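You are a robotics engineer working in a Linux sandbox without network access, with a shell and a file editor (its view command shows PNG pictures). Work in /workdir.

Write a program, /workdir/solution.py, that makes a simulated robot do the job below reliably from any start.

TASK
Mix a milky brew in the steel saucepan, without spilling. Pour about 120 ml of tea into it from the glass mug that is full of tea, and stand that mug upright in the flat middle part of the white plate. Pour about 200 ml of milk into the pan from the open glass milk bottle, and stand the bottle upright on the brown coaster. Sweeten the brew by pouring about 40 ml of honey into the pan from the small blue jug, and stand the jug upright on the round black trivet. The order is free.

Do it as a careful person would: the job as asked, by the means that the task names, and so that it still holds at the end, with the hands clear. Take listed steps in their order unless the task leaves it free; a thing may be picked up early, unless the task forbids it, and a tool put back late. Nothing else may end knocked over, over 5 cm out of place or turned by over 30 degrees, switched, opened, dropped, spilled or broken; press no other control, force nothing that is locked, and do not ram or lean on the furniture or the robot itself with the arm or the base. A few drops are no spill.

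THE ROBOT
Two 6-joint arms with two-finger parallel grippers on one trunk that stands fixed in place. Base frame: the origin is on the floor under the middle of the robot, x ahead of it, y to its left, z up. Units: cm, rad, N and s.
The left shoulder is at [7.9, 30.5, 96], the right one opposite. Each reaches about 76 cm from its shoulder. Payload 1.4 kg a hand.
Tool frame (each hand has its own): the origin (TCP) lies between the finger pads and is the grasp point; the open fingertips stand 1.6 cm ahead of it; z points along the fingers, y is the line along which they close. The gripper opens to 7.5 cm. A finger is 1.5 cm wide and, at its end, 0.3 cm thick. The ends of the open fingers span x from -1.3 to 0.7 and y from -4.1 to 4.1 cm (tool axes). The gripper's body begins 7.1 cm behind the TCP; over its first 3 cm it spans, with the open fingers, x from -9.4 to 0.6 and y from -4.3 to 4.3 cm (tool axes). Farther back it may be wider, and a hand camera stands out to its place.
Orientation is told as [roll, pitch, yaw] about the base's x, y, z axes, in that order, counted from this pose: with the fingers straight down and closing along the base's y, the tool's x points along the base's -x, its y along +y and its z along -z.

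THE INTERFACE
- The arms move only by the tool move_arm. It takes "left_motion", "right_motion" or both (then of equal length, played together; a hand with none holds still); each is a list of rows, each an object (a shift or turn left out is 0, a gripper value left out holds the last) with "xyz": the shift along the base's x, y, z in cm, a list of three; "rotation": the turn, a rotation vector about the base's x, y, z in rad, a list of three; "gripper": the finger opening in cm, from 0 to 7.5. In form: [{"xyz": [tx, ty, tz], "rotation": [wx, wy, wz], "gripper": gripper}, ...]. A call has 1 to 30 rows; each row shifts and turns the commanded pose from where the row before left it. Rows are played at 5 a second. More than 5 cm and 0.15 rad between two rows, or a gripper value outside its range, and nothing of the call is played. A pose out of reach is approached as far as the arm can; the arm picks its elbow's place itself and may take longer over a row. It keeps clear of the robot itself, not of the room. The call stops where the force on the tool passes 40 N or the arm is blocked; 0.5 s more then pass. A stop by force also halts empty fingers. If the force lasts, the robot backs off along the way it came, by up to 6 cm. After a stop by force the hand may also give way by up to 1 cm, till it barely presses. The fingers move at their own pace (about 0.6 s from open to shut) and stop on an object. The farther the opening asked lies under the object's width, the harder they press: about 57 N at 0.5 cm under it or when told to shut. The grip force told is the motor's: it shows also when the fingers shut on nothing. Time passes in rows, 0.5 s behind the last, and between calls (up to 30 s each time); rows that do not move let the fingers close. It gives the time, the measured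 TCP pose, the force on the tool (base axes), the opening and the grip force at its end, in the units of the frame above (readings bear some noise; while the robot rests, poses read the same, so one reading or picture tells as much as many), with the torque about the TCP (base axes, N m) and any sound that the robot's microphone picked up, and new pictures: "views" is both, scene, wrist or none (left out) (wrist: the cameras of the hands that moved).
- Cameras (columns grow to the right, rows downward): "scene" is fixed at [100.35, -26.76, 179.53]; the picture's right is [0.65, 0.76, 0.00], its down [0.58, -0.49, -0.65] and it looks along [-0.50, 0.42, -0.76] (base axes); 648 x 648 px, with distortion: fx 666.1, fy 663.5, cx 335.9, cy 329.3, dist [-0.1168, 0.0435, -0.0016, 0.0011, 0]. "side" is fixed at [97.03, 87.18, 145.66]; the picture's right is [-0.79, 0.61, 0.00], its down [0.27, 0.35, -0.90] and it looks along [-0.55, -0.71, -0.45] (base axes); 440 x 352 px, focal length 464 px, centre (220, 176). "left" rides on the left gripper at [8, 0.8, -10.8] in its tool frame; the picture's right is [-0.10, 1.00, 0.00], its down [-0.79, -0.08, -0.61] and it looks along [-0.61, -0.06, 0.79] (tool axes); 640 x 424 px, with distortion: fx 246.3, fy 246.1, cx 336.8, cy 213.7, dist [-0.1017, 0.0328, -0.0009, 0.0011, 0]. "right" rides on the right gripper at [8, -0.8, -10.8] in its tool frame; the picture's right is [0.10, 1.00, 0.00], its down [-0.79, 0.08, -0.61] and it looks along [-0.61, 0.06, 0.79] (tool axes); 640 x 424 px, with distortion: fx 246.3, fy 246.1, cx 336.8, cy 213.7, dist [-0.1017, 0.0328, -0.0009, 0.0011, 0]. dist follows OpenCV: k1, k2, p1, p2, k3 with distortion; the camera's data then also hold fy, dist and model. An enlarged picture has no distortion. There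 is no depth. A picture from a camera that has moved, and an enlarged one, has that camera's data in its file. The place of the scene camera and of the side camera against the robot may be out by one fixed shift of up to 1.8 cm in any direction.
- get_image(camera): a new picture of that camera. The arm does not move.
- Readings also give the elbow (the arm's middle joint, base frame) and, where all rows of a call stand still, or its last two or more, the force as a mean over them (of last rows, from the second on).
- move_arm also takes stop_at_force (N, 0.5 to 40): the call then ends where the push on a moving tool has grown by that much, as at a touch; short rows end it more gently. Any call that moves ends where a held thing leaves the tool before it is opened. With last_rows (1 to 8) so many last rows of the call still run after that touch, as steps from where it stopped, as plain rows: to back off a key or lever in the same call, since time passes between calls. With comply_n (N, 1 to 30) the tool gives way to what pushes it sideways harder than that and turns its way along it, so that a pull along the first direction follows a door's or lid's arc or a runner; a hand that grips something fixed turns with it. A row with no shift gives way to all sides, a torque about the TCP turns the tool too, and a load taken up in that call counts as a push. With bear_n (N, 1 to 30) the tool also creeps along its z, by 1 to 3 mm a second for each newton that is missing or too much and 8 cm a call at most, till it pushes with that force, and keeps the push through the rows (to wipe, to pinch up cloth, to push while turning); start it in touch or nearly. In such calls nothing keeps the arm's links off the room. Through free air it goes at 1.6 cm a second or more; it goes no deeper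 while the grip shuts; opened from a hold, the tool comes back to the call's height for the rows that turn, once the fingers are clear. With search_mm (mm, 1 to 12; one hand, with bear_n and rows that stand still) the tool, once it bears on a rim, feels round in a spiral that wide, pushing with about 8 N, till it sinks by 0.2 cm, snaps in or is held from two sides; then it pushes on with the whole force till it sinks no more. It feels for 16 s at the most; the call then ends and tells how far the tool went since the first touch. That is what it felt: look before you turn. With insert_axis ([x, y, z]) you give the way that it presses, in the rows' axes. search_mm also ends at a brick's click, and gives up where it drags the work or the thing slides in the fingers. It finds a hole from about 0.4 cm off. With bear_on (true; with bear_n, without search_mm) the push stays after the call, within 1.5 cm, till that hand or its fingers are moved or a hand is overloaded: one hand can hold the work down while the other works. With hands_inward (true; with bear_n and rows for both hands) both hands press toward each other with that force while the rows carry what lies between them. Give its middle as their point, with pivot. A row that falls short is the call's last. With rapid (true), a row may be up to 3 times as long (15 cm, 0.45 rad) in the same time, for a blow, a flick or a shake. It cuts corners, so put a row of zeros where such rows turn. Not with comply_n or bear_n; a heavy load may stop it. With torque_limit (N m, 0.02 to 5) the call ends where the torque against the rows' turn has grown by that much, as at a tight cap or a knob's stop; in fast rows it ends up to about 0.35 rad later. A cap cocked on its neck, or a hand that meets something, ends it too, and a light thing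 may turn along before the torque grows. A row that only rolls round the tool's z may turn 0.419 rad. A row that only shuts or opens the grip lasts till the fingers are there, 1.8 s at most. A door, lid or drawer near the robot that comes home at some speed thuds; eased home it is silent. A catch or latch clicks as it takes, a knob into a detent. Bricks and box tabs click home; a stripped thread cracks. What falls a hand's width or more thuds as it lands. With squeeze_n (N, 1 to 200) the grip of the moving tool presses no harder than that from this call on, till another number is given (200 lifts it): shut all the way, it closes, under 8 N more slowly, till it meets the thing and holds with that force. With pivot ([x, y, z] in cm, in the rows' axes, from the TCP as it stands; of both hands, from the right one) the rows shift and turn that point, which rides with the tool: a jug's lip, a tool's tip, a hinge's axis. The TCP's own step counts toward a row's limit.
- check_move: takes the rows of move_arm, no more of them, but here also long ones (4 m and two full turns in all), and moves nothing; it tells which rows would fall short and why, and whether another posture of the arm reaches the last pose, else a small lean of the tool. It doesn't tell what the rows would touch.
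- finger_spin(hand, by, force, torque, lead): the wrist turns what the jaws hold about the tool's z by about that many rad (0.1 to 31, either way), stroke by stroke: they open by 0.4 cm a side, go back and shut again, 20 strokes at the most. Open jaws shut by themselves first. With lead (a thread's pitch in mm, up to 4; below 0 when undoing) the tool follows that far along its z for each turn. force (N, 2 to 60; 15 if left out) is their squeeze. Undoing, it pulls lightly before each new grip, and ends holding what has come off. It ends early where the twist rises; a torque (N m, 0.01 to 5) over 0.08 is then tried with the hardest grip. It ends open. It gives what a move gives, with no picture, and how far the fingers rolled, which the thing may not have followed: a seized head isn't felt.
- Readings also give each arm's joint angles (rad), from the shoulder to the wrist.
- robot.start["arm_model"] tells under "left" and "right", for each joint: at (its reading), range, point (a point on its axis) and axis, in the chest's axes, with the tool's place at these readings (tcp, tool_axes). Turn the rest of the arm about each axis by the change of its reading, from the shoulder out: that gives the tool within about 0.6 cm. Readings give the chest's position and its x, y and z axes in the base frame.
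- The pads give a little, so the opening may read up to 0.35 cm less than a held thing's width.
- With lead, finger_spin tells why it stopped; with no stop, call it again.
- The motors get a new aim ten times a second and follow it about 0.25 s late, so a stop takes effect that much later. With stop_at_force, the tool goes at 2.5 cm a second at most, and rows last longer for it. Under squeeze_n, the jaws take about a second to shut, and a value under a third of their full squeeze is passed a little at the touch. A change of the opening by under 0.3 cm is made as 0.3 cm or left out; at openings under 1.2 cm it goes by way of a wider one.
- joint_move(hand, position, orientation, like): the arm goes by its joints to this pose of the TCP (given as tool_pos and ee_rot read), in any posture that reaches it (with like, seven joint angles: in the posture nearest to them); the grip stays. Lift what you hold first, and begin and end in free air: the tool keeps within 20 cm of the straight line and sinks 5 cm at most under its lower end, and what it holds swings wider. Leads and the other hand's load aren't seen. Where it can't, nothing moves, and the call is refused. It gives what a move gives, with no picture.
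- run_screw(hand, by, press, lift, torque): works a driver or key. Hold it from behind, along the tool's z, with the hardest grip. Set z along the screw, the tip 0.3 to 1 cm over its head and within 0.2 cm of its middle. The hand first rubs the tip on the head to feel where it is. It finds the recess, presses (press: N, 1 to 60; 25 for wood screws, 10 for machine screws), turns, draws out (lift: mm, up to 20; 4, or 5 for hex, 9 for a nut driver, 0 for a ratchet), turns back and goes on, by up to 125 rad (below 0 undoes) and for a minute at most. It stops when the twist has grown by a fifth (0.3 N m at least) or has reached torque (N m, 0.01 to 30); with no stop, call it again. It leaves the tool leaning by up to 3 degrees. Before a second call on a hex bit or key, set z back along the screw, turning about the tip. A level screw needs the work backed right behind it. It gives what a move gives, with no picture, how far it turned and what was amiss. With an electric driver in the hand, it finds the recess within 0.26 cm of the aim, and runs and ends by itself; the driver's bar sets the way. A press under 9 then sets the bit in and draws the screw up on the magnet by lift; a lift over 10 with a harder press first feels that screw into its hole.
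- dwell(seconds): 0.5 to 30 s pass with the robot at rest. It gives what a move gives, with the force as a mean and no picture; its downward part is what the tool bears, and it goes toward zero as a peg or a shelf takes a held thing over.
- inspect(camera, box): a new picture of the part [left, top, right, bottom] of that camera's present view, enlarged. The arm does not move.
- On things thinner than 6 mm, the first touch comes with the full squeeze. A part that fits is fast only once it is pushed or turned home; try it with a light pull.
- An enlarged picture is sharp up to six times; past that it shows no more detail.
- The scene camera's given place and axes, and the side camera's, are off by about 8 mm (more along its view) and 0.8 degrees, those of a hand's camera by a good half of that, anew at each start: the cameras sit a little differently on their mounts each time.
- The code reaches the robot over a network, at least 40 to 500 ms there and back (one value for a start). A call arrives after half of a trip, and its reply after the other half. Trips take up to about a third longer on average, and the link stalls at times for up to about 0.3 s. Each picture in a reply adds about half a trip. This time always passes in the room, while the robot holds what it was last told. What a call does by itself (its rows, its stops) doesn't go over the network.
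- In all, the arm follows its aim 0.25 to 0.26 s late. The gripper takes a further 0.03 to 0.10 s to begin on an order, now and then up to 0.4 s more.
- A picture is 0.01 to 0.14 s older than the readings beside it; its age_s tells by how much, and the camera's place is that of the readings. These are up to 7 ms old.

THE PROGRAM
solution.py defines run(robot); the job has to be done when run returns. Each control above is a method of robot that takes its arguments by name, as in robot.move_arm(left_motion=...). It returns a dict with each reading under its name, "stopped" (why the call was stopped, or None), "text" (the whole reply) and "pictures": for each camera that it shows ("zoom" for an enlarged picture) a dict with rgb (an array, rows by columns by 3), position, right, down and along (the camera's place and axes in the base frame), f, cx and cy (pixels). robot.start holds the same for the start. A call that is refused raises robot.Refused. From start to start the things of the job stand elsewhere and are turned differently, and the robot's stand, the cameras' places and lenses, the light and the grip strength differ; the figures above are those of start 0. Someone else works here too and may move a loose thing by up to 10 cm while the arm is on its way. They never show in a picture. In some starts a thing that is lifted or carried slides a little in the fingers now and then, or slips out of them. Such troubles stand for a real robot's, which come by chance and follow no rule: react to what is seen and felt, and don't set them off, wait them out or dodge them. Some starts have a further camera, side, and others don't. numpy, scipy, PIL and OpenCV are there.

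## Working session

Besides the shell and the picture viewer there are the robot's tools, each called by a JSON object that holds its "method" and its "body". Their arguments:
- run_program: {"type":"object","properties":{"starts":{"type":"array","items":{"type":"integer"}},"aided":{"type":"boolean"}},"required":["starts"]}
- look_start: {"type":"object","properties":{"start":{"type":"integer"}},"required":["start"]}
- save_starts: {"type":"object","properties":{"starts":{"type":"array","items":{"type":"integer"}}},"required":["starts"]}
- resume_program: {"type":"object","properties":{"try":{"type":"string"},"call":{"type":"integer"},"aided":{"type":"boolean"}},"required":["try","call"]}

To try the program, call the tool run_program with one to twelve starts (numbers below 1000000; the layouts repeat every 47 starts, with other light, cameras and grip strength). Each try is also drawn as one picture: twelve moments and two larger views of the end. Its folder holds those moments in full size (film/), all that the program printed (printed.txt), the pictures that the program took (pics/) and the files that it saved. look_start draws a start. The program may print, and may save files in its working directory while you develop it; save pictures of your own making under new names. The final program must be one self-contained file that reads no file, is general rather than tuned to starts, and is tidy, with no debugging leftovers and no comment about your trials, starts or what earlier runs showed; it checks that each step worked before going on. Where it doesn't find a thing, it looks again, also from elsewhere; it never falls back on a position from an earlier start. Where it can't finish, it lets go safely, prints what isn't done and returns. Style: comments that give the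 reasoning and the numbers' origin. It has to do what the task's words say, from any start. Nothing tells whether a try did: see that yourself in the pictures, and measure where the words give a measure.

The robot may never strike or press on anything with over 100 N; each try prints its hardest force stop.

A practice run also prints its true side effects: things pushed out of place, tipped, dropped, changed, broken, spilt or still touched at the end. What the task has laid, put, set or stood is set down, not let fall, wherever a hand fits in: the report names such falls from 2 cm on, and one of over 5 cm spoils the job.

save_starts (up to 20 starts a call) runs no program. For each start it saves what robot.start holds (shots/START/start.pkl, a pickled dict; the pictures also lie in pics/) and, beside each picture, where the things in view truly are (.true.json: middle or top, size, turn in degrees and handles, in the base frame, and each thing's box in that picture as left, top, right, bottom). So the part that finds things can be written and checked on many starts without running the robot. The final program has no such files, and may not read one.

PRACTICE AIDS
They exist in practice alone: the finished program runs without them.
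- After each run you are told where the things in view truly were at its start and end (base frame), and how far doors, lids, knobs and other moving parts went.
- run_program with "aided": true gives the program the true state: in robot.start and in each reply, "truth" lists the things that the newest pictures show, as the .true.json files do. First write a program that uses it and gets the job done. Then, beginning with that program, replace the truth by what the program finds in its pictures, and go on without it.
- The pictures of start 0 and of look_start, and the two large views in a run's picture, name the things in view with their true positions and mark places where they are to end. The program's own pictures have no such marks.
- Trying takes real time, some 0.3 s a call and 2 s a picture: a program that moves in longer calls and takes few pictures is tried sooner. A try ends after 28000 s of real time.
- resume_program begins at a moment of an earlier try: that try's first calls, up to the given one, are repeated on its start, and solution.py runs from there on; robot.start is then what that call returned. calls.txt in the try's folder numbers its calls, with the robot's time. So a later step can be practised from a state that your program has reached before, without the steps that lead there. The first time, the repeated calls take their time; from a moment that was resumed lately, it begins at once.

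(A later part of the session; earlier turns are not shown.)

{"method": "run_program", "body": {"starts": [3,19,13,26,0,1,8,12,14,15,16,17], "aided": true}}

```text
start 3: the program ran to its end; ended at 170 s after 107 calls; force stops 0; side effects: spilled 128 ml or g; something was spilt; picture: runs/028_start3/film.png
truly, at the start (base frame, cm): glass mug middle [46.1, 5.9, 96.1], turned -135.0 degrees; steel saucepan middle [52.0, 16.0, 96.2], turned -90.0 degrees; white plate top [39.9, -21.6, 90.8], turned -16.0 degrees; glass milk bottle middle [62.6, 45.0, 99.4], turned -9.0 degrees; coaster top [38.6, 57.4, 90.6], turned -25.0 degrees; milk jug middle [34.5, 26.7, 95.0], turned 73.0 degrees; trivet top [65.0, 2.0, 91.8], turned -90.0 degrees; teaspoon middle [40.0, -40.0, 90.7], turned 0.0 degrees; coaster middle [38.6, 57.4, 90.3], turned -25.0 degrees; white plate middle [39.9, -21.6, 91.0], turned -16.0 degrees; top drawer unit drawer middle [54.1, 25.0, 77.9], slid to 0.0 (shut 0.0, open 47.5); tea cupboard drawer middle [54.2, -37.5, 77.9], slid to 0.0 (shut 0.0, open 47.5)
truly, at the end (base frame, cm): glass mug middle [38.8, -22.1, 96.9], turned -155.0 degrees; steel saucepan middle [52.5, 15.9, 96.2], turned -88.0 degrees; white plate top [39.9, -21.6, 90.8], turned -15.0 degrees; glass milk bottle middle [62.6, 45.0, 99.4], turned -9.0 degrees; coaster top [38.6, 57.4, 90.6], turned -25.0 degrees; milk jug middle [34.5, 26.7, 95.0], turned 73.0 degrees; trivet top [65.0, 2.0, 91.8], turned -90.0 degrees; coaster middle [38.6, 57.4, 90.3], turned -25.0 degrees; teaspoon middle [40.0, -40.0, 90.7], turned 0.0 degrees; white plate middle [39.9, -21.6, 91.0], turned -15.0 degrees
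truly, parts that move: top drawer unit drawer slides from 0 (shut) to 475 (open) mm: 0 at the start, 0 to 0 on the way, 0 at the end; tea cupboard drawer slides from 0 (shut) to 475 (open) mm: 0 at the start, 0 to 0 on the way, 0 at the end; second drawer unit drawer slides from 0 (shut) to 475 (open) mm: 0 at the start, 0 to 0 on the way, 0 at the end
mug 185 -> 112 bias 1.9; CAL mug

start 19: the program ran to its end; ended at 148 s after 111 calls; force stops 0; side effects: spilled 208 ml or g; something was spilt; picture: runs/028_start19/film.png
truly, at the start (base frame, cm): glass mug middle [51.1, 5.9, 96.1], turned -135.0 degrees; steel saucepan middle [57.0, 16.0, 96.2], turned -90.0 degrees; white plate top [43.4, -18.6, 90.8], turned -79.0 degrees; glass milk bottle middle [55.8, 42.4, 99.4], turned -108.0 degrees; coaster top [40.8, 47.9, 90.6], turned 93.0 degrees; milk jug middle [40.6, 21.3, 95.0], turned 69.0 degrees; trivet top [70.0, 2.0, 91.8], turned -90.0 degrees; teaspoon middle [45.0, -40.0, 90.7], turned 0.0 degrees; coaster middle [40.8, 47.9, 90.3], turned 93.0 degrees; white plate middle [43.4, -18.6, 91.0], turned -79.0 degrees; top drawer unit drawer middle [59.1, 25.0, 77.9], slid to 0.0 (shut 0.0, open 47.5); tea cupboard drawer middle [59.2, -37.5, 77.9], slid to 0.0 (shut 0.0, open 47.5); second drawer unit drawer middle [59.1, 25.0, 63.5], slid to 0.0 (shut 0.0, open 47.5); tea strainer middle [66.5, -25.0, 92.4], turned 82.0 degrees; ginger slice middle [68.2, -53.7, 91.7], turned -43.0 degrees
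truly, at the end (base frame, cm): glass mug middle [51.1, 5.9, 96.1], turned -135.0 degrees; steel saucepan middle [57.0, 16.0, 96.2], turned -90.0 degrees; white plate top [43.4, -18.6, 90.8], turned -79.0 degrees; glass milk bottle middle [40.9, 48.2, 100.0], turned -131.0 degrees; coaster top [40.9, 47.9, 90.6], turned 93.0 degrees; milk jug middle [40.6, 21.3, 95.0], turned 69.0 degrees; trivet top [70.0, 2.0, 91.8], turned -90.0 degrees; coaster middle [40.9, 47.9, 90.3], turned 93.0 degrees; teaspoon middle [45.0, -40.0, 90.7], turned 0.0 degrees
truly, parts that move: top drawer unit drawer slides from 0 (shut) to 475 (open) mm: 0 at the start, 0 to 0 on the way, 0 at the end; tea cupboard drawer slides from 0 (shut) to 475 (open) mm: 0 at the start, 0 to 0 on the way, 0 at the end; second drawer unit drawer slides from 0 (shut) to 475 (open) mm: 0 at the start, 0 to 0 on the way, 0 at the end; cooktop plus key slides from 0 (shut) to 2 (open) mm: -0 at the start, -0 to -0 on the way, -0 at the end; cooktop minus key slides from 0 (shut) to 2 (open) mm: -0 at the start, -0 to -0 on the way, -0 at the end
bottle 334 -> 217 bias 6.0; CAL bottle

start 13: the program ran to its end; ended at 250 s after 144 calls; force stops 0; side effects: spilled 48 ml or g; something was spilt; picture: runs/028_start13/film.png
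truly, at the start (base frame, cm): glass mug middle [51.1, 5.9, 96.1], turned -135.0 degrees; steel saucepan middle [57.0, 16.0, 96.2], turned -90.0 degrees; white plate top [46.6, -18.4, 90.8], turned -85.0 degrees; glass milk bottle middle [63.2, 46.2, 99.4], turned 173.0 degrees; coaster top [49.4, 57.6, 90.6], turned 11.0 degrees; milk jug middle [40.4, 27.8, 95.0], turned 78.0 degrees; trivet top [70.0, 2.0, 91.8], turned -90.0 degrees; teaspoon middle [45.0, -40.0, 90.7], turned 0.0 degrees; white plate middle [46.6, -18.4, 91.0], turned -85.0 degrees; coaster middle [49.4, 57.6, 90.3], turned 11.0 degrees; tea cupboard drawer middle [59.2, -37.5, 77.9], slid to 0.0 (shut 0.0, open 47.5); top drawer unit drawer middle [59.1, 25.0, 77.9], slid to 0.0 (shut 0.0, open 47.5); tea strainer middle [66.5, -25.0, 92.4], turned 82.0 degrees; second drawer unit drawer middle [59.1, 25.0, 63.5], slid to 0.0 (shut 0.0, open 47.5); ginger slice middle [69.8, -49.2, 91.7], turned -90.0 degrees; ginger slice middle [68.2, -53.7, 91.7], turned -43.0 degrees
truly, at the end (base frame, cm): glass mug middle [51.1, 5.9, 96.1], turned -135.0 degrees; steel saucepan middle [57.0, 16.0, 96.2], turned -90.0 degrees; white plate top [46.6, -18.4, 90.8], turned -85.0 degrees; glass milk bottle middle [63.2, 46.2, 99.4], turned 173.0 degrees; coaster top [49.4, 57.6, 90.6], turned 11.0 degrees; milk jug middle [41.9, 26.4, 95.0], turned 10.0 degrees; trivet top [70.0, 2.0, 91.8], turned -90.0 degrees; teaspoon middle [45.0, -40.0, 90.7], turned 0.0 degrees; coaster middle [49.4, 57.6, 90.3], turned 11.0 degrees
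truly, parts that move: tea cupboard drawer slides from 0 (shut) to 475 (open) mm: 0 at the start, 0 to 0 on the way, 0 at the end; top drawer unit drawer slides from 0 (shut) to 475 (open) mm: 0 at the start, 0 to 0 on the way, 0 at the end; second drawer unit drawer slides from 0 (shut) to 475 (open) mm: 0 at the start, 0 to 0 on the way, 0 at the end; cooktop plus key slides from 0 (shut) to 2 (open) mm: -0 at the start, -0 to -0 on the way, -0 at the end; cooktop minus key slides from 0 (shut) to 2 (open) mm: -0 at the start, -0 to -0 on the way, -0 at the end
jug top 89.7; CAL jug

start 26: the program ran to its end; ended at 153 s after 119 calls; force stops 0; side effects: spilled 48 ml or g; something was spilt; picture: runs/028_start26/film.png
truly, at the start (base frame, cm): glass mug middle [51.1, 5.9, 96.1], turned -135.0 degrees; steel saucepan middle [57.0, 16.0, 96.2], turned -90.0 degrees; white plate top [44.6, -14.7, 90.8], turned -86.0 degrees; glass milk bottle middle [51.3, 52.6, 99.4], turned 76.0 degrees; coaster top [38.9, 48.4, 90.6], turned 173.0 degrees; milk jug middle [41.8, 20.5, 95.0], turned -85.0 degrees; trivet top [70.0, 2.0, 91.8], turned -90.0 degrees; coaster middle [38.9, 48.4, 90.3], turned 173.0 degrees; teaspoon middle [45.0, -40.0, 90.7], turned 0.0 degrees; white plate middle [44.6, -14.7, 91.0], turned -86.0 degrees; tea cupboard drawer middle [59.2, -37.5, 77.9], slid to 0.0 (shut 0.0, open 47.5); top drawer unit drawer middle [59.1, 25.0, 77.9], slid to 0.0 (shut 0.0, open 47.5); tea strainer middle [66.5, -25.0, 92.4], turned 82.0 degrees; second drawer unit drawer middle [59.1, 25.0, 63.5], slid to 0.0 (shut 0.0, open 47.5); ginger slice middle [69.8, -49.2, 91.7], turned -90.0 degrees; ginger slice middle [68.2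, -53.7, 91.7], turned -43.0 degrees
truly, at the end (base frame, cm): glass mug middle [51.1, 5.9, 96.1], turned -135.0 degrees; steel saucepan middle [57.0, 16.0, 96.2], turned -90.0 degrees; white plate top [44.6, -14.7, 90.8], turned -86.0 degrees; glass milk bottle middle [51.3, 52.6, 99.4], turned 76.0 degrees; coaster top [38.9, 48.4, 90.6], turned 173.0 degrees; milk jug middle [43.4, 15.6, 95.0], turned 1.0 degrees; trivet top [70.0, 2.0, 91.8], turned -90.0 degrees; coaster middle [38.9, 48.4, 90.3], turned 173.0 degrees; teaspoon middle [45.0, -40.0, 90.7], turned 0.0 degrees
truly, parts that move: tea cupboard drawer slides from 0 (shut) to 475 (open) mm: 0 at the start, 0 to 0 on the way, 0 at the end; top drawer unit drawer slides from 0 (shut) to 475 (open) mm: 0 at the start, 0 to 0 on the way, 0 at the end; second drawer unit drawer slides from 0 (shut) to 475 (open) mm: 0 at the start, 0 to 0 on the way, 0 at the end
jug top 88.9; CAL jug

start 0: the program ran to its end; ended at 269 s after 157 calls; force stops 0; side effects: spilled 44 ml or g; something was spilt; picture: runs/028_start0/film.png
truly, at the start (base frame, cm): glass mug middle [51.1, 5.9, 96.1], turned -135.0 degrees; steel saucepan middle [57.0, 16.0, 96.2], turned -90.0 degrees; white plate top [44.9, -16.2, 90.8], turned -97.0 degrees; glass milk bottle middle [61.6, 47.4, 99.4], turned 92.0 degrees; coaster top [46.0, 52.7, 90.6], turned -179.0 degrees; milk jug middle [40.3, 22.8, 95.0], turned 63.0 degrees; trivet top [70.0, 2.0, 91.8], turned -90.0 degrees; teaspoon middle [45.0, -40.0, 90.7], turned 0.0 degrees; white plate middle [44.9, -16.2, 91.0], turned -97.0 degrees; coaster middle [46.0, 52.7, 90.3], turned -179.0 degrees; tea cupboard drawer middle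 [59.2, -37.5, 77.9], slid to 0.0 (shut 0.0, open 47.5); top drawer unit drawer middle [59.1, 25.0, 77.9], slid to 0.0 (shut 0.0, open 47.5); tea strainer middle [66.5, -25.0, 92.4], turned 82.0 degrees; second drawer unit drawer middle [59.1, 25.0, 63.5], slid to 0.0 (shut 0.0, open 47.5); ginger slice middle [69.8, -49.2, 91.7], turned -90.0 degrees; ginger slice middle [68.2, -53.7, 91.7], turned -43.0 degrees
truly, at the end (base frame, cm): glass mug middle [51.1, 5.9, 96.1], turned -135.0 degrees; steel saucepan middle [57.0, 16.0, 96.2], turned -90.0 degrees; white plate top [44.9, -16.2, 90.8], turned -97.0 degrees; glass milk bottle middle [61.6, 47.4, 99.4], turned 92.0 degrees; coaster top [46.0, 52.7, 90.6], turned -179.0 degrees; milk jug middle [41.0, 21.5, 95.0], turned 0.0 degrees; trivet top [70.0, 2.0, 91.8], turned -90.0 degrees; coaster middle [46.0, 52.7, 90.3], turned -179.0 degrees; teaspoon middle [45.0, -40.0, 90.7], turned 0.0 degrees
truly, parts that move: tea cupboard drawer slides from 0 (shut) to 475 (open) mm: 0 at the start, 0 to 0 on the way, 0 at the end; top drawer unit drawer slides from 0 (shut) to 475 (open) mm: 0 at the start, 0 to 0 on the way, 0 at the end; second drawer unit drawer slides from 0 (shut) to 475 (open) mm: 0 at the start, 0 to 0 on the way, 0 at the end
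Trouble: the jug slipped out of the left hand
jug top 88.3; CAL jug

start 1: the program ran to its end; ended at 684 s after 405 calls; force stops 0; side effects: milk is still touched; picture: runs/028_start1/film.png
truly, at the start (base frame, cm): glass mug middle [51.1, -14.1, 96.1], turned -135.0 degrees; steel saucepan middle [57.0, -4.0, 96.2], turned -90.0 degrees; white plate top [46.7, -38.1, 90.8], turned -100.0 degrees; glass milk bottle middle [51.9, 38.1, 99.4], turned -1.0 degrees; coaster top [40.3, 28.5, 90.6], turned -175.0 degrees; milk jug middle [38.4, -11.1, 95.0], turned -98.0 degrees; trivet top [77.1, -11.6, 91.8], turned 87.0 degrees; coaster middle [40.3, 28.5, 90.3], turned -175.0 degrees; white plate middle [46.7, -38.1, 91.0], turned -100.0 degrees; teaspoon middle [45.0, -60.0, 90.7], turned 0.0 degrees; tea strainer middle [66.5, -45.0, 92.4], turned 82.0 degrees; top drawer unit drawer middle [59.1, 5.0, 77.9], slid to 0.0 (shut 0.0, open 47.5); tea cupboard drawer middle [59.2, -57.5, 77.9], slid to 0.0 (shut 0.0, open 47.5); cooktop plus key middle [67.8, 47.6, 95.8], slid to -0.0 (shut 0.0, open 0.2); cooktop minus key middle [67.8, 52.7, 95.8], slid to -0.0 (shut 0.0, open 0.2)
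truly, at the end (base frame, cm): glass mug middle [45.6, -38.3, 96.9], turned -168.0 degrees; steel saucepan middle [57.1, -4.0, 96.2], turned -90.0 degrees; glass milk bottle middle [53.8, 6.6, 113.0], turned -27.0 degrees; coaster top [40.3, 28.5, 90.6], turned -175.0 degrees; milk jug middle [77.6, -14.5, 96.8], turned 29.0 degrees; trivet top [77.1, -11.6, 91.8], turned 87.0 degrees; coaster middle [40.3, 28.5, 90.3], turned -175.0 degrees; top drawer unit drawer middle [59.1, 5.0, 77.9], slid to 0.0 (shut 0.0, open 47.5); trivet middle [77.1, -11.6, 90.9], turned 87.0 degrees; white plate middle [46.7, -38.1, 91.0], turned -100.0 degrees; teaspoon middle [45.0, -60.0, 90.7], turned 0.0 degrees; dried flower middle [87.7, 12.3, 90.6], turned -90.0 degrees
truly, parts that move: top drawer unit drawer slides from 0 (shut) to 475 (open) mm: 0 at the start, 0 to 0 on the way, 0 at the end; tea cupboard drawer slides from 0 (shut) to 475 (open) mm: 0 at the start, 0 to 0 on the way, 0 at the end; cooktop plus key slides from 0 (shut) to 2 (open) mm: -0 at the start, -0 to -0 on the way, -0 at the end; cooktop minus key slides from 0 (shut) to 2 (open) mm: -0 at the start, -0 to -0 on the way, -0 at the end; second drawer unit drawer slides from 0 (shut) to 475 (open) mm: 0 at the start, 0 to 0 on the way, 0 at the end; cooktop power key slides from 0 (shut) to 2 (open) mm: -0 at the start, -0 to -0 on the way, -0 at the end
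jug top 88.9; mug 199 -> 120 bias 2.3; Trouble: the bottle has swung in the fingers, and needs another way of pouring
Trouble: held like this, the bottle can't be tilted over the pan
Trouble: held like this, the bottle can't be tilted over the pan
Trouble: the bottle has swung in the fingers, and needs another way of pouring
ling of the above exception, another exception occurred:

Traceback (most recent call last):
  File "solution.py", line 2012, in work
    say("Trouble:", trouble)  # DEV
    ~~~^^^^^^^^^^^^^^^^^^^^^
  File "solution.py", line 2041, in say
    if TR[0]>=4 and a[0]=='Trouble:': raise RuntimeError('dev stop')
                                      ^^^^^^^^^^^^^^^^^^^^^^^^^^^^^^
RuntimeError: dev stop

start 8: the program ran to its end; ended at 764 s after 431 calls; force stops 0; side effects: none; picture: runs/028_start8/film.png
truly, at the start (base frame, cm): glass mug middle [51.1, -24.1, 96.1], turned -135.0 degrees; steel saucepan middle [57.0, -14.0, 96.2], turned -90.0 degrees; white plate top [49.0, -41.0, 90.8], turned -90.0 degrees; glass milk bottle middle [40.3, 14.3, 99.4], turned 174.0 degrees; coaster top [46.1, 27.3, 90.6], turned -68.0 degrees; milk jug middle [38.9, -9.5, 95.0], turned 70.0 degrees; trivet top [70.0, -28.0, 91.8], turned -90.0 degrees; coaster middle [46.1, 27.3, 90.3], turned -68.0 degrees; white plate middle [49.0, -41.0, 91.0], turned -90.0 degrees; cooktop plus key middle [67.8, 37.6, 95.8], slid to -0.0 (shut 0.0, open 0.2); trivet middle [70.0, -28.0, 90.9], turned -90.0 degrees; top drawer unit drawer middle [59.1, -5.0, 77.9], slid to 0.0 (shut 0.0, open 47.5); cooktop minus key middle [67.8, 42.7, 95.8], slid to -0.0 (shut 0.0, open 0.2); pan cupboard drawer middle [59.2, 57.5, 77.9], slid to 0.0 (shut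 0.0, open 47.5); tea strainer middle [66.5, -55.0, 92.4], turned 82.0 degrees; teaspoon middle [45.0, -70.0, 90.7], turned 0.0 degrees
truly, at the end (base frame, cm): glass mug middle [47.9, -41.1, 96.9], turned -176.0 degrees; steel saucepan middle [57.4, -14.1, 96.2], turned -88.0 degrees; white plate top [49.0, -41.0, 90.8], turned -90.0 degrees; glass milk bottle middle [45.1, 25.5, 100.0], turned -124.0 degrees; coaster top [46.4, 27.6, 90.6], turned -74.0 degrees; milk jug middle [70.3, -26.4, 96.8], turned 30.0 degrees; trivet top [70.0, -28.0, 91.8], turned -90.0 degrees; white plate middle [49.0, -41.0, 91.0], turned -90.0 degrees; coaster middle [46.4, 27.6, 90.3], turned -74.0 degrees; teaspoon middle [45.0, -70.0, 90.7], turned 0.0 degrees
truly, parts that move: cooktop plus key slides from 0 (shut) to 2 (open) mm: -0 at the start, -0 to -0 on the way, -0 at the end; top drawer unit drawer slides from 0 (shut) to 475 (open) mm: 0 at the start, 0 to 0 on the way, 0 at the end; cooktop minus key slides from 0 (shut) to 2 (open) mm: -0 at the start, -0 to -0 on the way, -0 at the end; pan cupboard drawer slides from 0 (shut) to 475 (open) mm: 0 at the start, 0 to 0 on the way, 0 at the end; second drawer unit drawer slides from 0 (shut) to 475 (open) mm: 0 at the start, 0 to 0 on the way, 0 at the end; tea cupboard drawer slides from 0 (shut) to 475 (open) mm: 0 at the start, 0 to 0 on the way, 0 at the end; cooktop power key slides from 0 (shut) to 2 (open) mm: -0 at the start, -0 to -0 on the way, -0 at the end
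jug top 83.5; mug 200 -> 113 bias 2.8; Trouble: the right hand stays 2.4 cm short of its aim
Trouble: the bottle has slid too far in the fingers, and is to be taken anew
bottle 333 -> 206 bias 6.1; t 761 calls 431

start 12: the program ran to its end; ended at 783 s after 388 calls; force stops 0; side effects: none; picture: runs/028_start12/film.png
truly, at the start (base frame, cm): glass mug middle [56.1, 5.9, 96.1], turned -135.0 degrees; steel saucepan middle [62.0, 16.0, 96.2], turned -90.0 degrees; white plate top [54.0, -11.0, 90.8], turned -90.0 degrees; glass milk bottle middle [63.0, 46.7, 99.4], turned 179.0 degrees; coaster top [51.7, 49.6, 90.6], turned 19.0 degrees; milk jug middle [43.2, 19.7, 95.0], turned -90.0 degrees; trivet top [75.0, 2.0, 91.8], turned -90.0 degrees; teaspoon middle [50.0, -40.0, 90.7], turned 0.0 degrees; coaster middle [51.7, 49.6, 90.3], turned 19.0 degrees; white plate middle [54.0, -11.0, 91.0], turned -90.0 degrees; top drawer unit drawer middle [64.1, 25.0, 77.9], slid to 0.0 (shut 0.0, open 47.5); tea cupboard drawer middle [64.2, -37.5, 77.9], slid to 0.0 (shut 0.0, open 47.5); tea strainer middle [71.5, -25.0, 92.4], turned 82.0 degrees; second drawer unit drawer middle [64.1, 25.0, 63.5], slid to 0.0 (shut 0.0, open 47.5)
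truly, at the end (base frame, cm): glass mug middle [52.8, -10.7, 96.9], turned 159.0 degrees; steel saucepan middle [62.0, 16.0, 96.2], turned -90.0 degrees; glass milk bottle middle [52.3, 49.2, 100.0], turned -160.0 degrees; coaster top [51.7, 49.6, 90.6], turned 18.0 degrees; milk jug middle [75.6, 0.2, 96.8], turned -6.0 degrees; trivet top [75.0, 2.0, 91.8], turned -90.0 degrees; coaster middle [51.7, 49.6, 90.3], turned 18.0 degrees; teaspoon middle [50.0, -40.0, 90.7], turned 0.0 degrees
truly, parts that move: top drawer unit drawer slides from 0 (shut) to 475 (open) mm: 0 at the start, 0 to 0 on the way, 0 at the end; tea cupboard drawer slides from 0 (shut) to 475 (open) mm: 0 at the start, 0 to 0 on the way, 0 at the end; second drawer unit drawer slides from 0 (shut) to 475 (open) mm: 0 at the start, 0 to 0 on the way, 0 at the end; cooktop plus key slides from 0 (shut) to 2 (open) mm: -0 at the start, -0 to -0 on the way, -0 at the end; cooktop minus key slides from 0 (shut) to 2 (open) mm: -0 at the start, -0 to -0 on the way, -0 at the end; cooktop power key slides from 0 (shut) to 2 (open) mm: -0 at the start, -0 to -0 on the way, -0 at the end
jug top 87.3; mug 197 -> 113 bias 0.9; Trouble: the bottle slipped out of the left hand
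Trouble: the bottle has swung in the fingers, and needs another way of pouring
bottle 331 -> 197 bias 5.0; t 781 calls 388

start 14: the program ran to its end; ended at 719 s after 497 calls; force stops 0; side effects: none; picture: runs/028_start14/film.png
truly, at the start (base frame, cm): glass mug middle [56.1, 0.9, 96.1], turned -135.0 degrees; steel saucepan middle [62.0, 11.0, 96.2], turned -90.0 degrees; white plate top [54.2, -22.8, 90.8], turned -91.0 degrees; glass milk bottle middle [59.8, 48.2, 99.4], turned -50.0 degrees; coaster top [44.4, 43.6, 90.6], turned -81.0 degrees; milk jug middle [43.7, 19.4, 95.0], turned -76.0 degrees; trivet top [75.0, -3.0, 91.8], turned -90.0 degrees; coaster middle [44.4, 43.6, 90.3], turned -81.0 degrees; white plate middle [54.2, -22.8, 91.0], turned -91.0 degrees; teaspoon middle [50.0, -45.0, 90.7], turned 0.0 degrees; top drawer unit drawer middle [64.1, 20.0, 77.9], slid to 0.0 (shut 0.0, open 47.5); tea cupboard drawer middle [64.2, -42.5, 77.9], slid to 0.0 (shut 0.0, open 47.5); tea strainer middle [71.5, -30.0, 92.4], turned 82.0 degrees; second drawer unit drawer middle [64.1, 20.0, 63.5], slid to 0.0 (shut 0.0, open 47.5)
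truly, at the end (base frame, cm): glass mug middle [53.2, -22.7, 96.9], turned 169.0 degrees; steel saucepan middle [62.0, 11.0, 96.2], turned -90.0 degrees; white plate top [54.2, -22.8, 90.8], turned -91.0 degrees; glass milk bottle middle [44.6, 43.1, 100.0], turned 40.0 degrees; coaster top [45.8, 44.1, 90.6], turned -81.0 degrees; milk jug middle [71.8, -8.1, 96.8], turned -144.0 degrees; trivet top [75.0, -3.0, 91.8], turned -90.0 degrees; coaster middle [45.8, 44.1, 90.3], turned -81.0 degrees; teaspoon middle [50.0, -45.0, 90.7], turned 0.0 degrees
truly, parts that move: top drawer unit drawer slides from 0 (shut) to 475 (open) mm: 0 at the start, 0 to 0 on the way, 0 at the end; tea cupboard drawer slides from 0 (shut) to 475 (open) mm: 0 at the start, 0 to 0 on the way, 0 at the end; second drawer unit drawer slides from 0 (shut) to 475 (open) mm: 0 at the start, 0 to 0 on the way, 0 at the end; cooktop plus key slides from 0 (shut) to 2 (open) mm: -0 at the start, -0 to -0 on the way, -0 at the end; cooktop minus key slides from 0 (shut) to 2 (open) mm: -0 at the start, -0 to -0 on the way, -0 at the end; cooktop power key slides from 0 (shut) to 2 (open) mm: -0 at the start, -0 to -0 on the way, -0 at the end
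Trouble: the jug slipped out of the left hand
jug top 86.2; mug 196 -> 123 bias -0.7; bottle 327 -> 209 bias 0.7; Trouble: the left hand doesn't see the bottle before it
t 719 calls 497

start 15: the program ran to its end; ended at 580 s after 385 calls; force stops 0; side effects: spilled 27 ml or g; milk was dropped, not set down; something was spilt; picture: runs/028_start15/film.png
truly, at the start (base frame, cm): glass mug middle [51.1, 5.9, 96.1], turned -135.0 degrees; steel saucepan middle [57.0, 16.0, 96.2], turned -90.0 degrees; white plate top [48.5, -19.4, 90.8], turned -170.0 degrees; glass milk bottle middle [55.4, 48.2, 99.4], turned -153.0 degrees; coaster top [41.8, 58.0, 90.6], turned -170.0 degrees; milk jug middle [41.4, 15.3, 95.0], turned -110.0 degrees; trivet top [70.0, 2.0, 91.8], turned -90.0 degrees; teaspoon middle [45.0, -40.0, 90.7], turned 0.0 degrees; white plate middle [48.5, -19.4, 91.0], turned -170.0 degrees; coaster middle [41.8, 58.0, 90.3], turned -170.0 degrees; top drawer unit drawer middle [59.1, 25.0, 77.9], slid to 0.0 (shut 0.0, open 47.5); tea cupboard drawer middle [59.2, -37.5, 77.9], slid to 0.0 (shut 0.0, open 47.5); tea strainer middle [66.5, -25.0, 92.4], turned 82.0 degrees; second drawer unit drawer middle [59.1, 25.0, 63.5], slid to 0.0 (shut 0.0, open 47.5); ginger slice middle [69.8, -49.2, 91.7], turned -90.0 degrees; ginger slice middle [68.2, -53.7, 91.7], turned -43.0 degrees
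truly, at the end (base frame, cm): glass mug middle [48.3, -18.6, 96.9], turned 139.0 degrees; steel saucepan middle [57.0, 16.0, 96.2], turned -90.0 degrees; white plate top [48.5, -19.4, 90.8], turned -170.0 degrees; glass milk bottle middle [59.5, 27.9, 99.9], turned 167.0 degrees; coaster top [41.8, 58.0, 90.6], turned -170.0 degrees; milk jug middle [71.2, -0.4, 96.8], turned 11.0 degrees; trivet top [70.0, 2.0, 91.8], turned -90.0 degrees; coaster middle [41.8, 58.0, 90.3], turned -170.0 degrees; teaspoon middle [45.0, -40.0, 90.7], turned 0.0 degrees
truly, parts that move: top drawer unit drawer slides from 0 (shut) to 475 (open) mm: 0 at the start, 0 to 0 on the way, 0 at the end; tea cupboard drawer slides from 0 (shut) to 475 (open) mm: 0 at the start, 0 to 0 on the way, 0 at the end; second drawer unit drawer slides from 0 (shut) to 475 (open) mm: 0 at the start, 0 to 0 on the way, 0 at the end; cooktop plus key slides from 0 (shut) to 2 (open) mm: -0 at the start, -0 to -0 on the way, -0 at the end; cooktop minus key slides from 0 (shut) to 2 (open) mm: -0 at the start, -0 to -0 on the way, -0 at the end; cooktop power key slides from 0 (shut) to 2 (open) mm: -0 at the start, -0 to -0 on the way, -0 at the end
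jug top 83.1; mug 199 -> 115 bias 2.7; Trouble: the bottle slipped out of the left hand
Trouble: the bottle slipped out of the left hand
Not done: bottle
t 580 calls 385

start 16: the program ran to its end; ended at 779 s after 491 calls; force stops 0; side effects: milk is still touched; picture: runs/028_start16/film.png
truly, at the start (base frame, cm): glass mug middle [51.1, 0.9, 96.1], turned -135.0 degrees; steel saucepan middle [57.0, 11.0, 96.2], turned -90.0 degrees; white plate top [45.7, -24.9, 90.8], turned 66.0 degrees; glass milk bottle middle [57.0, 41.5, 99.4], turned 99.0 degrees; coaster top [41.8, 52.0, 90.6], turned 76.0 degrees; milk jug middle [41.4, 10.3, 95.0], turned -110.0 degrees; trivet top [70.0, -3.0, 91.8], turned -90.0 degrees; white plate middle [45.7, -24.9, 91.0], turned 66.0 degrees; coaster middle [41.8, 52.0, 90.3], turned 76.0 degrees; teaspoon middle [45.0, -45.0, 90.7], turned 0.0 degrees; top drawer unit drawer middle [59.1, 20.0, 77.9], slid to 0.0 (shut 0.0, open 47.5); tea cupboard drawer middle [59.2, -42.5, 77.9], slid to 0.0 (shut 0.0, open 47.5); tea strainer middle [66.5, -30.0, 92.4], turned 82.0 degrees; second drawer unit drawer middle [59.1, 20.0, 63.5], slid to 0.0 (shut 0.0, open 47.5)
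truly, at the end (base frame, cm): glass mug middle [44.1, -23.9, 96.9], turned 152.0 degrees; steel saucepan middle [57.1, 11.0, 96.2], turned -90.0 degrees; white plate top [45.7, -24.9, 90.8], turned 66.0 degrees; glass milk bottle middle [56.4, 19.2, 111.0], turned 80.0 degrees; coaster top [41.8, 52.0, 90.6], turned 76.0 degrees; milk jug middle [71.6, -1.9, 96.8], turned 11.0 degrees; trivet top [70.0, -3.0, 91.8], turned -90.0 degrees; trivet middle [70.0, -3.0, 90.9], turned -90.0 degrees; teaspoon middle [45.0, -45.0, 90.7], turned 0.0 degrees; dried flower middle [87.7, 27.3, 90.6], turned -90.0 degrees; white plate middle [45.7, -24.9, 91.0], turned 66.0 degrees; coaster middle [41.8, 52.0, 90.3], turned 76.0 degrees; gold jar lid middle [82.0, -14.5, 99.2], turned -102.0 degrees; honey dipper middle [92.7, 5.2, 90.8], turned -132.0 degrees; dried flower middle [94.6, 27.8, 90.6], turned -90.0 degrees
truly, parts that move: top drawer unit drawer slides from 0 (shut) to 475 (open) mm: 0 at the start, 0 to 0 on the way, 0 at the end; tea cupboard drawer slides from 0 (shut) to 475 (open) mm: 0 at the start, 0 to 0 on the way, 0 at the end; second drawer unit drawer slides from 0 (shut) to 475 (open) mm: 0 at the start, 0 to 0 on the way, 0 at the end; cooktop plus key slides from 0 (shut) to 2 (open) mm: -0 at the start, -0 to -0 on the way, -0 at the end; cooktop minus key slides from 0 (shut) to 2 (open) mm: -0 at the start, -0 to -0 on the way, -0 at the end; cooktop power key slides from 0 (shut) to 2 (open) mm: -0 at the start, -0 to -0 on the way, -0 at the end
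Trouble: the jug slipped out of the right hand
jug top 84.6; mug 213 -> 121 bias 2.9; Trouble: the bottle slipped out of the left hand
Trouble: the bottle slipped out of the left hand
Trouble: the bottle has slid too far in the fingers, and is to be taken anew
ling of the above exception, another exception occurred:

Traceback (most recent call last):
  File "solution.py", line 2012, in work
    say("Trouble:", trouble)  # DEV
    ~~~^^^^^^^^^^^^^^^^^^^^^
  File "solution.py", line 2041, in say
    if TR[0]>=4 and a[0]=='Trouble:': raise RuntimeError('dev stop')
                                      ^^^^^^^^^^^^^^^^^^^^^^^^^^^^^^
RuntimeError: dev stop

start 17: the program ran to its end; ended at 748 s after 403 calls; force stops 0; side effects: none; picture: runs/028_start17/film.png
truly, at the start (base frame, cm): glass mug middle [51.1, -24.1, 96.1], turned -135.0 degrees; steel saucepan middle [57.0, -14.0, 96.2], turned -90.0 degrees; white plate top [49.0, -41.0, 90.8], turned -90.0 degrees; glass milk bottle middle [65.7, 10.3, 99.4], turned 15.0 degrees; coaster top [39.2, 18.6, 90.6], turned -101.0 degrees; milk jug middle [40.5, -8.2, 95.0], turned -101.0 degrees; trivet top [70.0, -28.0, 91.8], turned -90.0 degrees; coaster middle [39.2, 18.6, 90.3], turned -101.0 degrees; white plate middle [49.0, -41.0, 91.0], turned -90.0 degrees; top drawer unit drawer middle [59.1, -5.0, 77.9], slid to 0.0 (shut 0.0, open 47.5); trivet middle [70.0, -28.0, 90.9], turned -90.0 degrees; pan cupboard drawer middle [59.2, 57.5, 77.9], slid to 0.0 (shut 0.0, open 47.5); tea strainer middle [66.5, -55.0, 92.4], turned 82.0 degrees; teaspoon middle [45.0, -70.0, 90.7], turned 0.0 degrees
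truly, at the end (base frame, cm): glass mug middle [48.3, -41.3, 96.9], turned -172.0 degrees; steel saucepan middle [57.0, -14.0, 96.2], turned -90.0 degrees; white plate top [49.0, -41.0, 90.8], turned -90.0 degrees; glass milk bottle middle [40.8, 17.9, 100.0], turned 77.0 degrees; milk jug middle [72.2, -27.6, 96.8], turned 29.0 degrees; trivet top [70.0, -28.0, 91.8], turned -90.0 degrees; white plate middle [49.0, -41.0, 91.0], turned -90.0 degrees; teaspoon middle [45.0, -70.0, 90.7], turned 0.0 degrees; coaster middle [39.5, 19.7, 90.3], turned -99.0 degrees
truly, parts that move: top drawer unit drawer slides from 0 (shut) to 475 (open) mm: 0 at the start, 0 to 0 on the way, 0 at the end; pan cupboard drawer slides from 0 (shut) to 475 (open) mm: 0 at the start, 0 to 0 on the way, 0 at the end; cooktop plus key slides from 0 (shut) to 2 (open) mm: -0 at the start, -0 to -0 on the way, -0 at the end; second drawer unit drawer slides from 0 (shut) to 475 (open) mm: 0 at the start, 0 to 0 on the way, 0 at the end; cooktop minus key slides from 0 (shut) to 2 (open) mm: -0 at the start, -0 to -0 on the way, -0 at the end
jug top 83.9; mug 203 -> 112 bias 2.7; bottle 330 -> 192 bias 6.7; Trouble: stopped in row 6 (right hand): the arm was blocked; the commanded pose is now the measured
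t 746 calls 403
```

```bash
cd /workdir; ls; ls dev src; wc -l src/*; cat /tmp/t22a.txt | tail -30; cat /tmp/t22b.txt | tail -30
```

```text
dev
pics
runs
shots
solution.py
src
start0
viz
dev:
build.sh
common.py
common3.py
ctx.sh
ed.py
gapstat.py
key.py
keys.py
lib0.py
mk.sh
mont.py
moves.py
o1.txt
o2.txt
old_f_robot.py
old_g_cook.py
p1.py
p10.py
p11.py
p12.py
p2.py
p3.py
p4.py
p5.py
p6.py
p7.py
p8.py
p9.py
q.py
rect.py
show.py
sl.py
sol.py
sol_old.py
spy.py
src_027
t1.py
t10.py
t11.py
t12.py
t13.py
t14.py
t15.py
t16.py
t2.py
t20.py
t21.py
t22.py
t23.py
t24.py
t25.py
t26.py
t27.py
t28.py
t3.py
t4.py
t5.py
t6.py
t7.py
t8.py
t9.py
th.py
th2.py
truthmap.py
vis0.py
z.py
zg.py
zj.py
zz.py

src:
a_head.py
b_arm.py
c_shapes.py
d_vision.py
d_x.py
e_plan.py
f_robot.py
g_cook.py
   108 src/a_head.py
   146 src/b_arm.py
   246 src/c_shapes.py
   346 src/d_vision.py
    66 src/d_x.py
   318 src/e_plan.py
   341 src/f_robot.py
   448 src/g_cook.py
  2019 total
0 jLp> 1.9 | jR 1.9 | mLp 1.6 | bLp 1.6  17s
2 jR> 2.0 | jLp> 2.0 | jR 2.0 | mLp 1.6 0(0.7, 1.4, 2.8) | bLp 1.4  25s
4 jL> -0.1 | jLp> -0.1 | jL -0.1 1(1.8, 0.6, 0.6) | mLp 1.6 | bLp 1.1  38s
6 jR> 1.9 | jLp> 1.9 | jR 1.9 | mLp 1.6 | bLp 1.6  153s
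8 jRp> 2.0 | jR 2.1 | mRp 1.7 | bRp> 1.1 | bL 2.2  34s
10 jR> 2.0 | jLp> 2.0 | jR 2.0 | mLp> 1.6 0(0.7, 1.4, 2.8) | mR 2.2 | bLp 1.4  63s
12 jLp> 0.0 | jR 0.0 | mLp 1.6 | bLp 1.2  29s
14 jLp> 1.0 | jR 1.0 1(1.0, 1.6, -0.0) | mLp> 1.6 | mR 2.1 | bLp 0.9  26s
16 jR> 2.1 | jLp> 2.1 | jR 2.1 | mLp 1.6 | bLp 1.6  34s
18 jR> 1.0 | jLp> 1.0 | jR 1.0 1(1.5, 1.0, 0.6) | mLp 1.6 | bLp 0.9  31s
20 jR> 2.0 | jLp> 2.0 | jR 2.0 | mLp 1.6 0(0.7, 1.4, 2.8) | bLp 1.4  30s
22 jR> 1.9 | jLp> 1.9 | jR 1.9 | mLp 1.6 | bLp 1.6  29s
24 jR> 2.1 | jLp> 2.1 | jR 2.1 | mLp 1.6 | bLp 1.7  28s
26 jLp> 1.9 | jR 1.9 | mLp 1.6 | bLp 1.6  19s
28 jRp> 2.1 | jR 2.1 | mRp 1.7 | bRp 1.6  22s
30 jR> 1.4 | jLp> 1.4 | jR 1.4 | mLp 1.6 | bLp 1.5  31s
32 jR> 2.0 | jLp> 2.0 | jR 2.0 | mLp> 1.6 0(0.7, 1.4, 2.8) | mR 2.2 | bLp 1.4  32s
34 jLp> 1.5 | jR 1.9 | mLp 1.6 | bLp 1.6  21s
36 jLp> 2.0 | jR 2.1 | mLp> 1.6 0(0.7, 1.4, 2.8) | mR 2.2 | bLp 1.4  25s
38 jR> 2.0 | jLp> 2.0 | jR 2.1 | mLp> 1.6 0(0.7, 1.4, 2.8) | mR 2.2 | bLp 1.4  34s
40 jR> 1.9 | jLp> 1.9 | jR 1.9 | mLp 1.6 | bLp 1.6  29s
42 jLp> 2.0 | jR 2.0 | mRp 1.8 | bLp 1.1  21s
44 jLp> 0.6 | jR 0.6 | mLp 1.6 | bLp 1.2  19s
46 jL> 2.0 | jRp> 2.0 | jR 2.1 | mRp 1.7 | bL> 1.1 | bRp 1.1  32s
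1 jL> 1.3 | jLp> 1.3 | jR 1.3 | mRp 1.8 | bLp 1.1  20s
3 jLp> 1.9 | jR 2.1 | mLp 1.6 | bLp 1.7  18s
5 jR> 2.0 | jLp> 2.0 | jR 2.0 | mLp 1.6 0(0.7, 1.4, 2.8) | bLp 1.4  36s
7 jR> 2.0 | jLp> 2.0 | jR 2.0 | mLp 1.5 0(0.7, 1.4, 2.8) | bLp 1.4  142s
9 jR> 1.4 | jLp> 1.4 | jR 1.4 | mLp 1.6 | bLp 1.6  56s
11 jLp> -0.1 | jR -0.1 | mLp 1.6 | bLp 1.1  41s
13 jR> 1.9 | jLp> 1.9 | jR 1.9 | mLp 1.6 | bLp 1.6  46s
15 jR> 1.9 | jLp> 1.9 | jR 1.9 | mLp 1.6 | bLp 1.6  31s
17 jL> 2.0 | jLp> 2.0 | jR 2.1 | mRp 1.7 | bL> 1.1 | bRp 1.1  35s
19 jR> 1.9 | jLp> 1.9 | jR 1.9 | mLp 1.6 | bLp 1.6  28s
21 jLp> 1.9 | jR 1.9 | mLp 1.6 | bLp 1.2  20s
23 jL> 2.0 | jLp> 2.0 | jR 2.0 | mRp 1.8 | bLp 1.1  27s
25 jL> 2.0 | jRp> 2.0 | jR 2.1 | mRp 1.7 | bLp 0.2  27s
27 jR> 1.9 | jLp> 1.9 | jR 1.9 | mLp 1.6 | bLp 1.6  26s
29 jR> 2.0 | jLp> 2.0 | jR 2.0 | mLp> 1.6 0(0.7, 1.4, 2.8) | mR 2.2 | bLp 1.4  41s
31 jR> 1.4 | jLp> 1.4 | jR 1.4 | mLp 1.6 | bLp 1.6  28s
33 jR> 1.4 | jLp> 1.4 | jR 1.4 | mLp 1.6 | bLp 1.5  28s
35 jR> -0.2 | jLp> -0.2 | jL -0.1 1(1.8, 0.6, 0.6) | mLp 1.6 | bLp 1.1  34s
37 jLp> 2.0 | jR 2.0 | mLp 1.2 0(0.7, 1.4, 2.8) | bLp 1.4  23s
39 jL> 2.1 | jRp> 2.1 | jR 2.2 | mRp 1.7 | bRp 1.3  24s
41 jR> 0.6 | jLp> 0.6 | jL 0.6 | mLp 1.6 | bLp 1.7  34s
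43 jLp> 1.4 | jR 1.4 | mLp 1.6 | bLp 1.6  18s
45 jR> 1.9 | jLp> 1.9 | jR 1.9 | mLp 1.6 | bLp 1.6  31s
```

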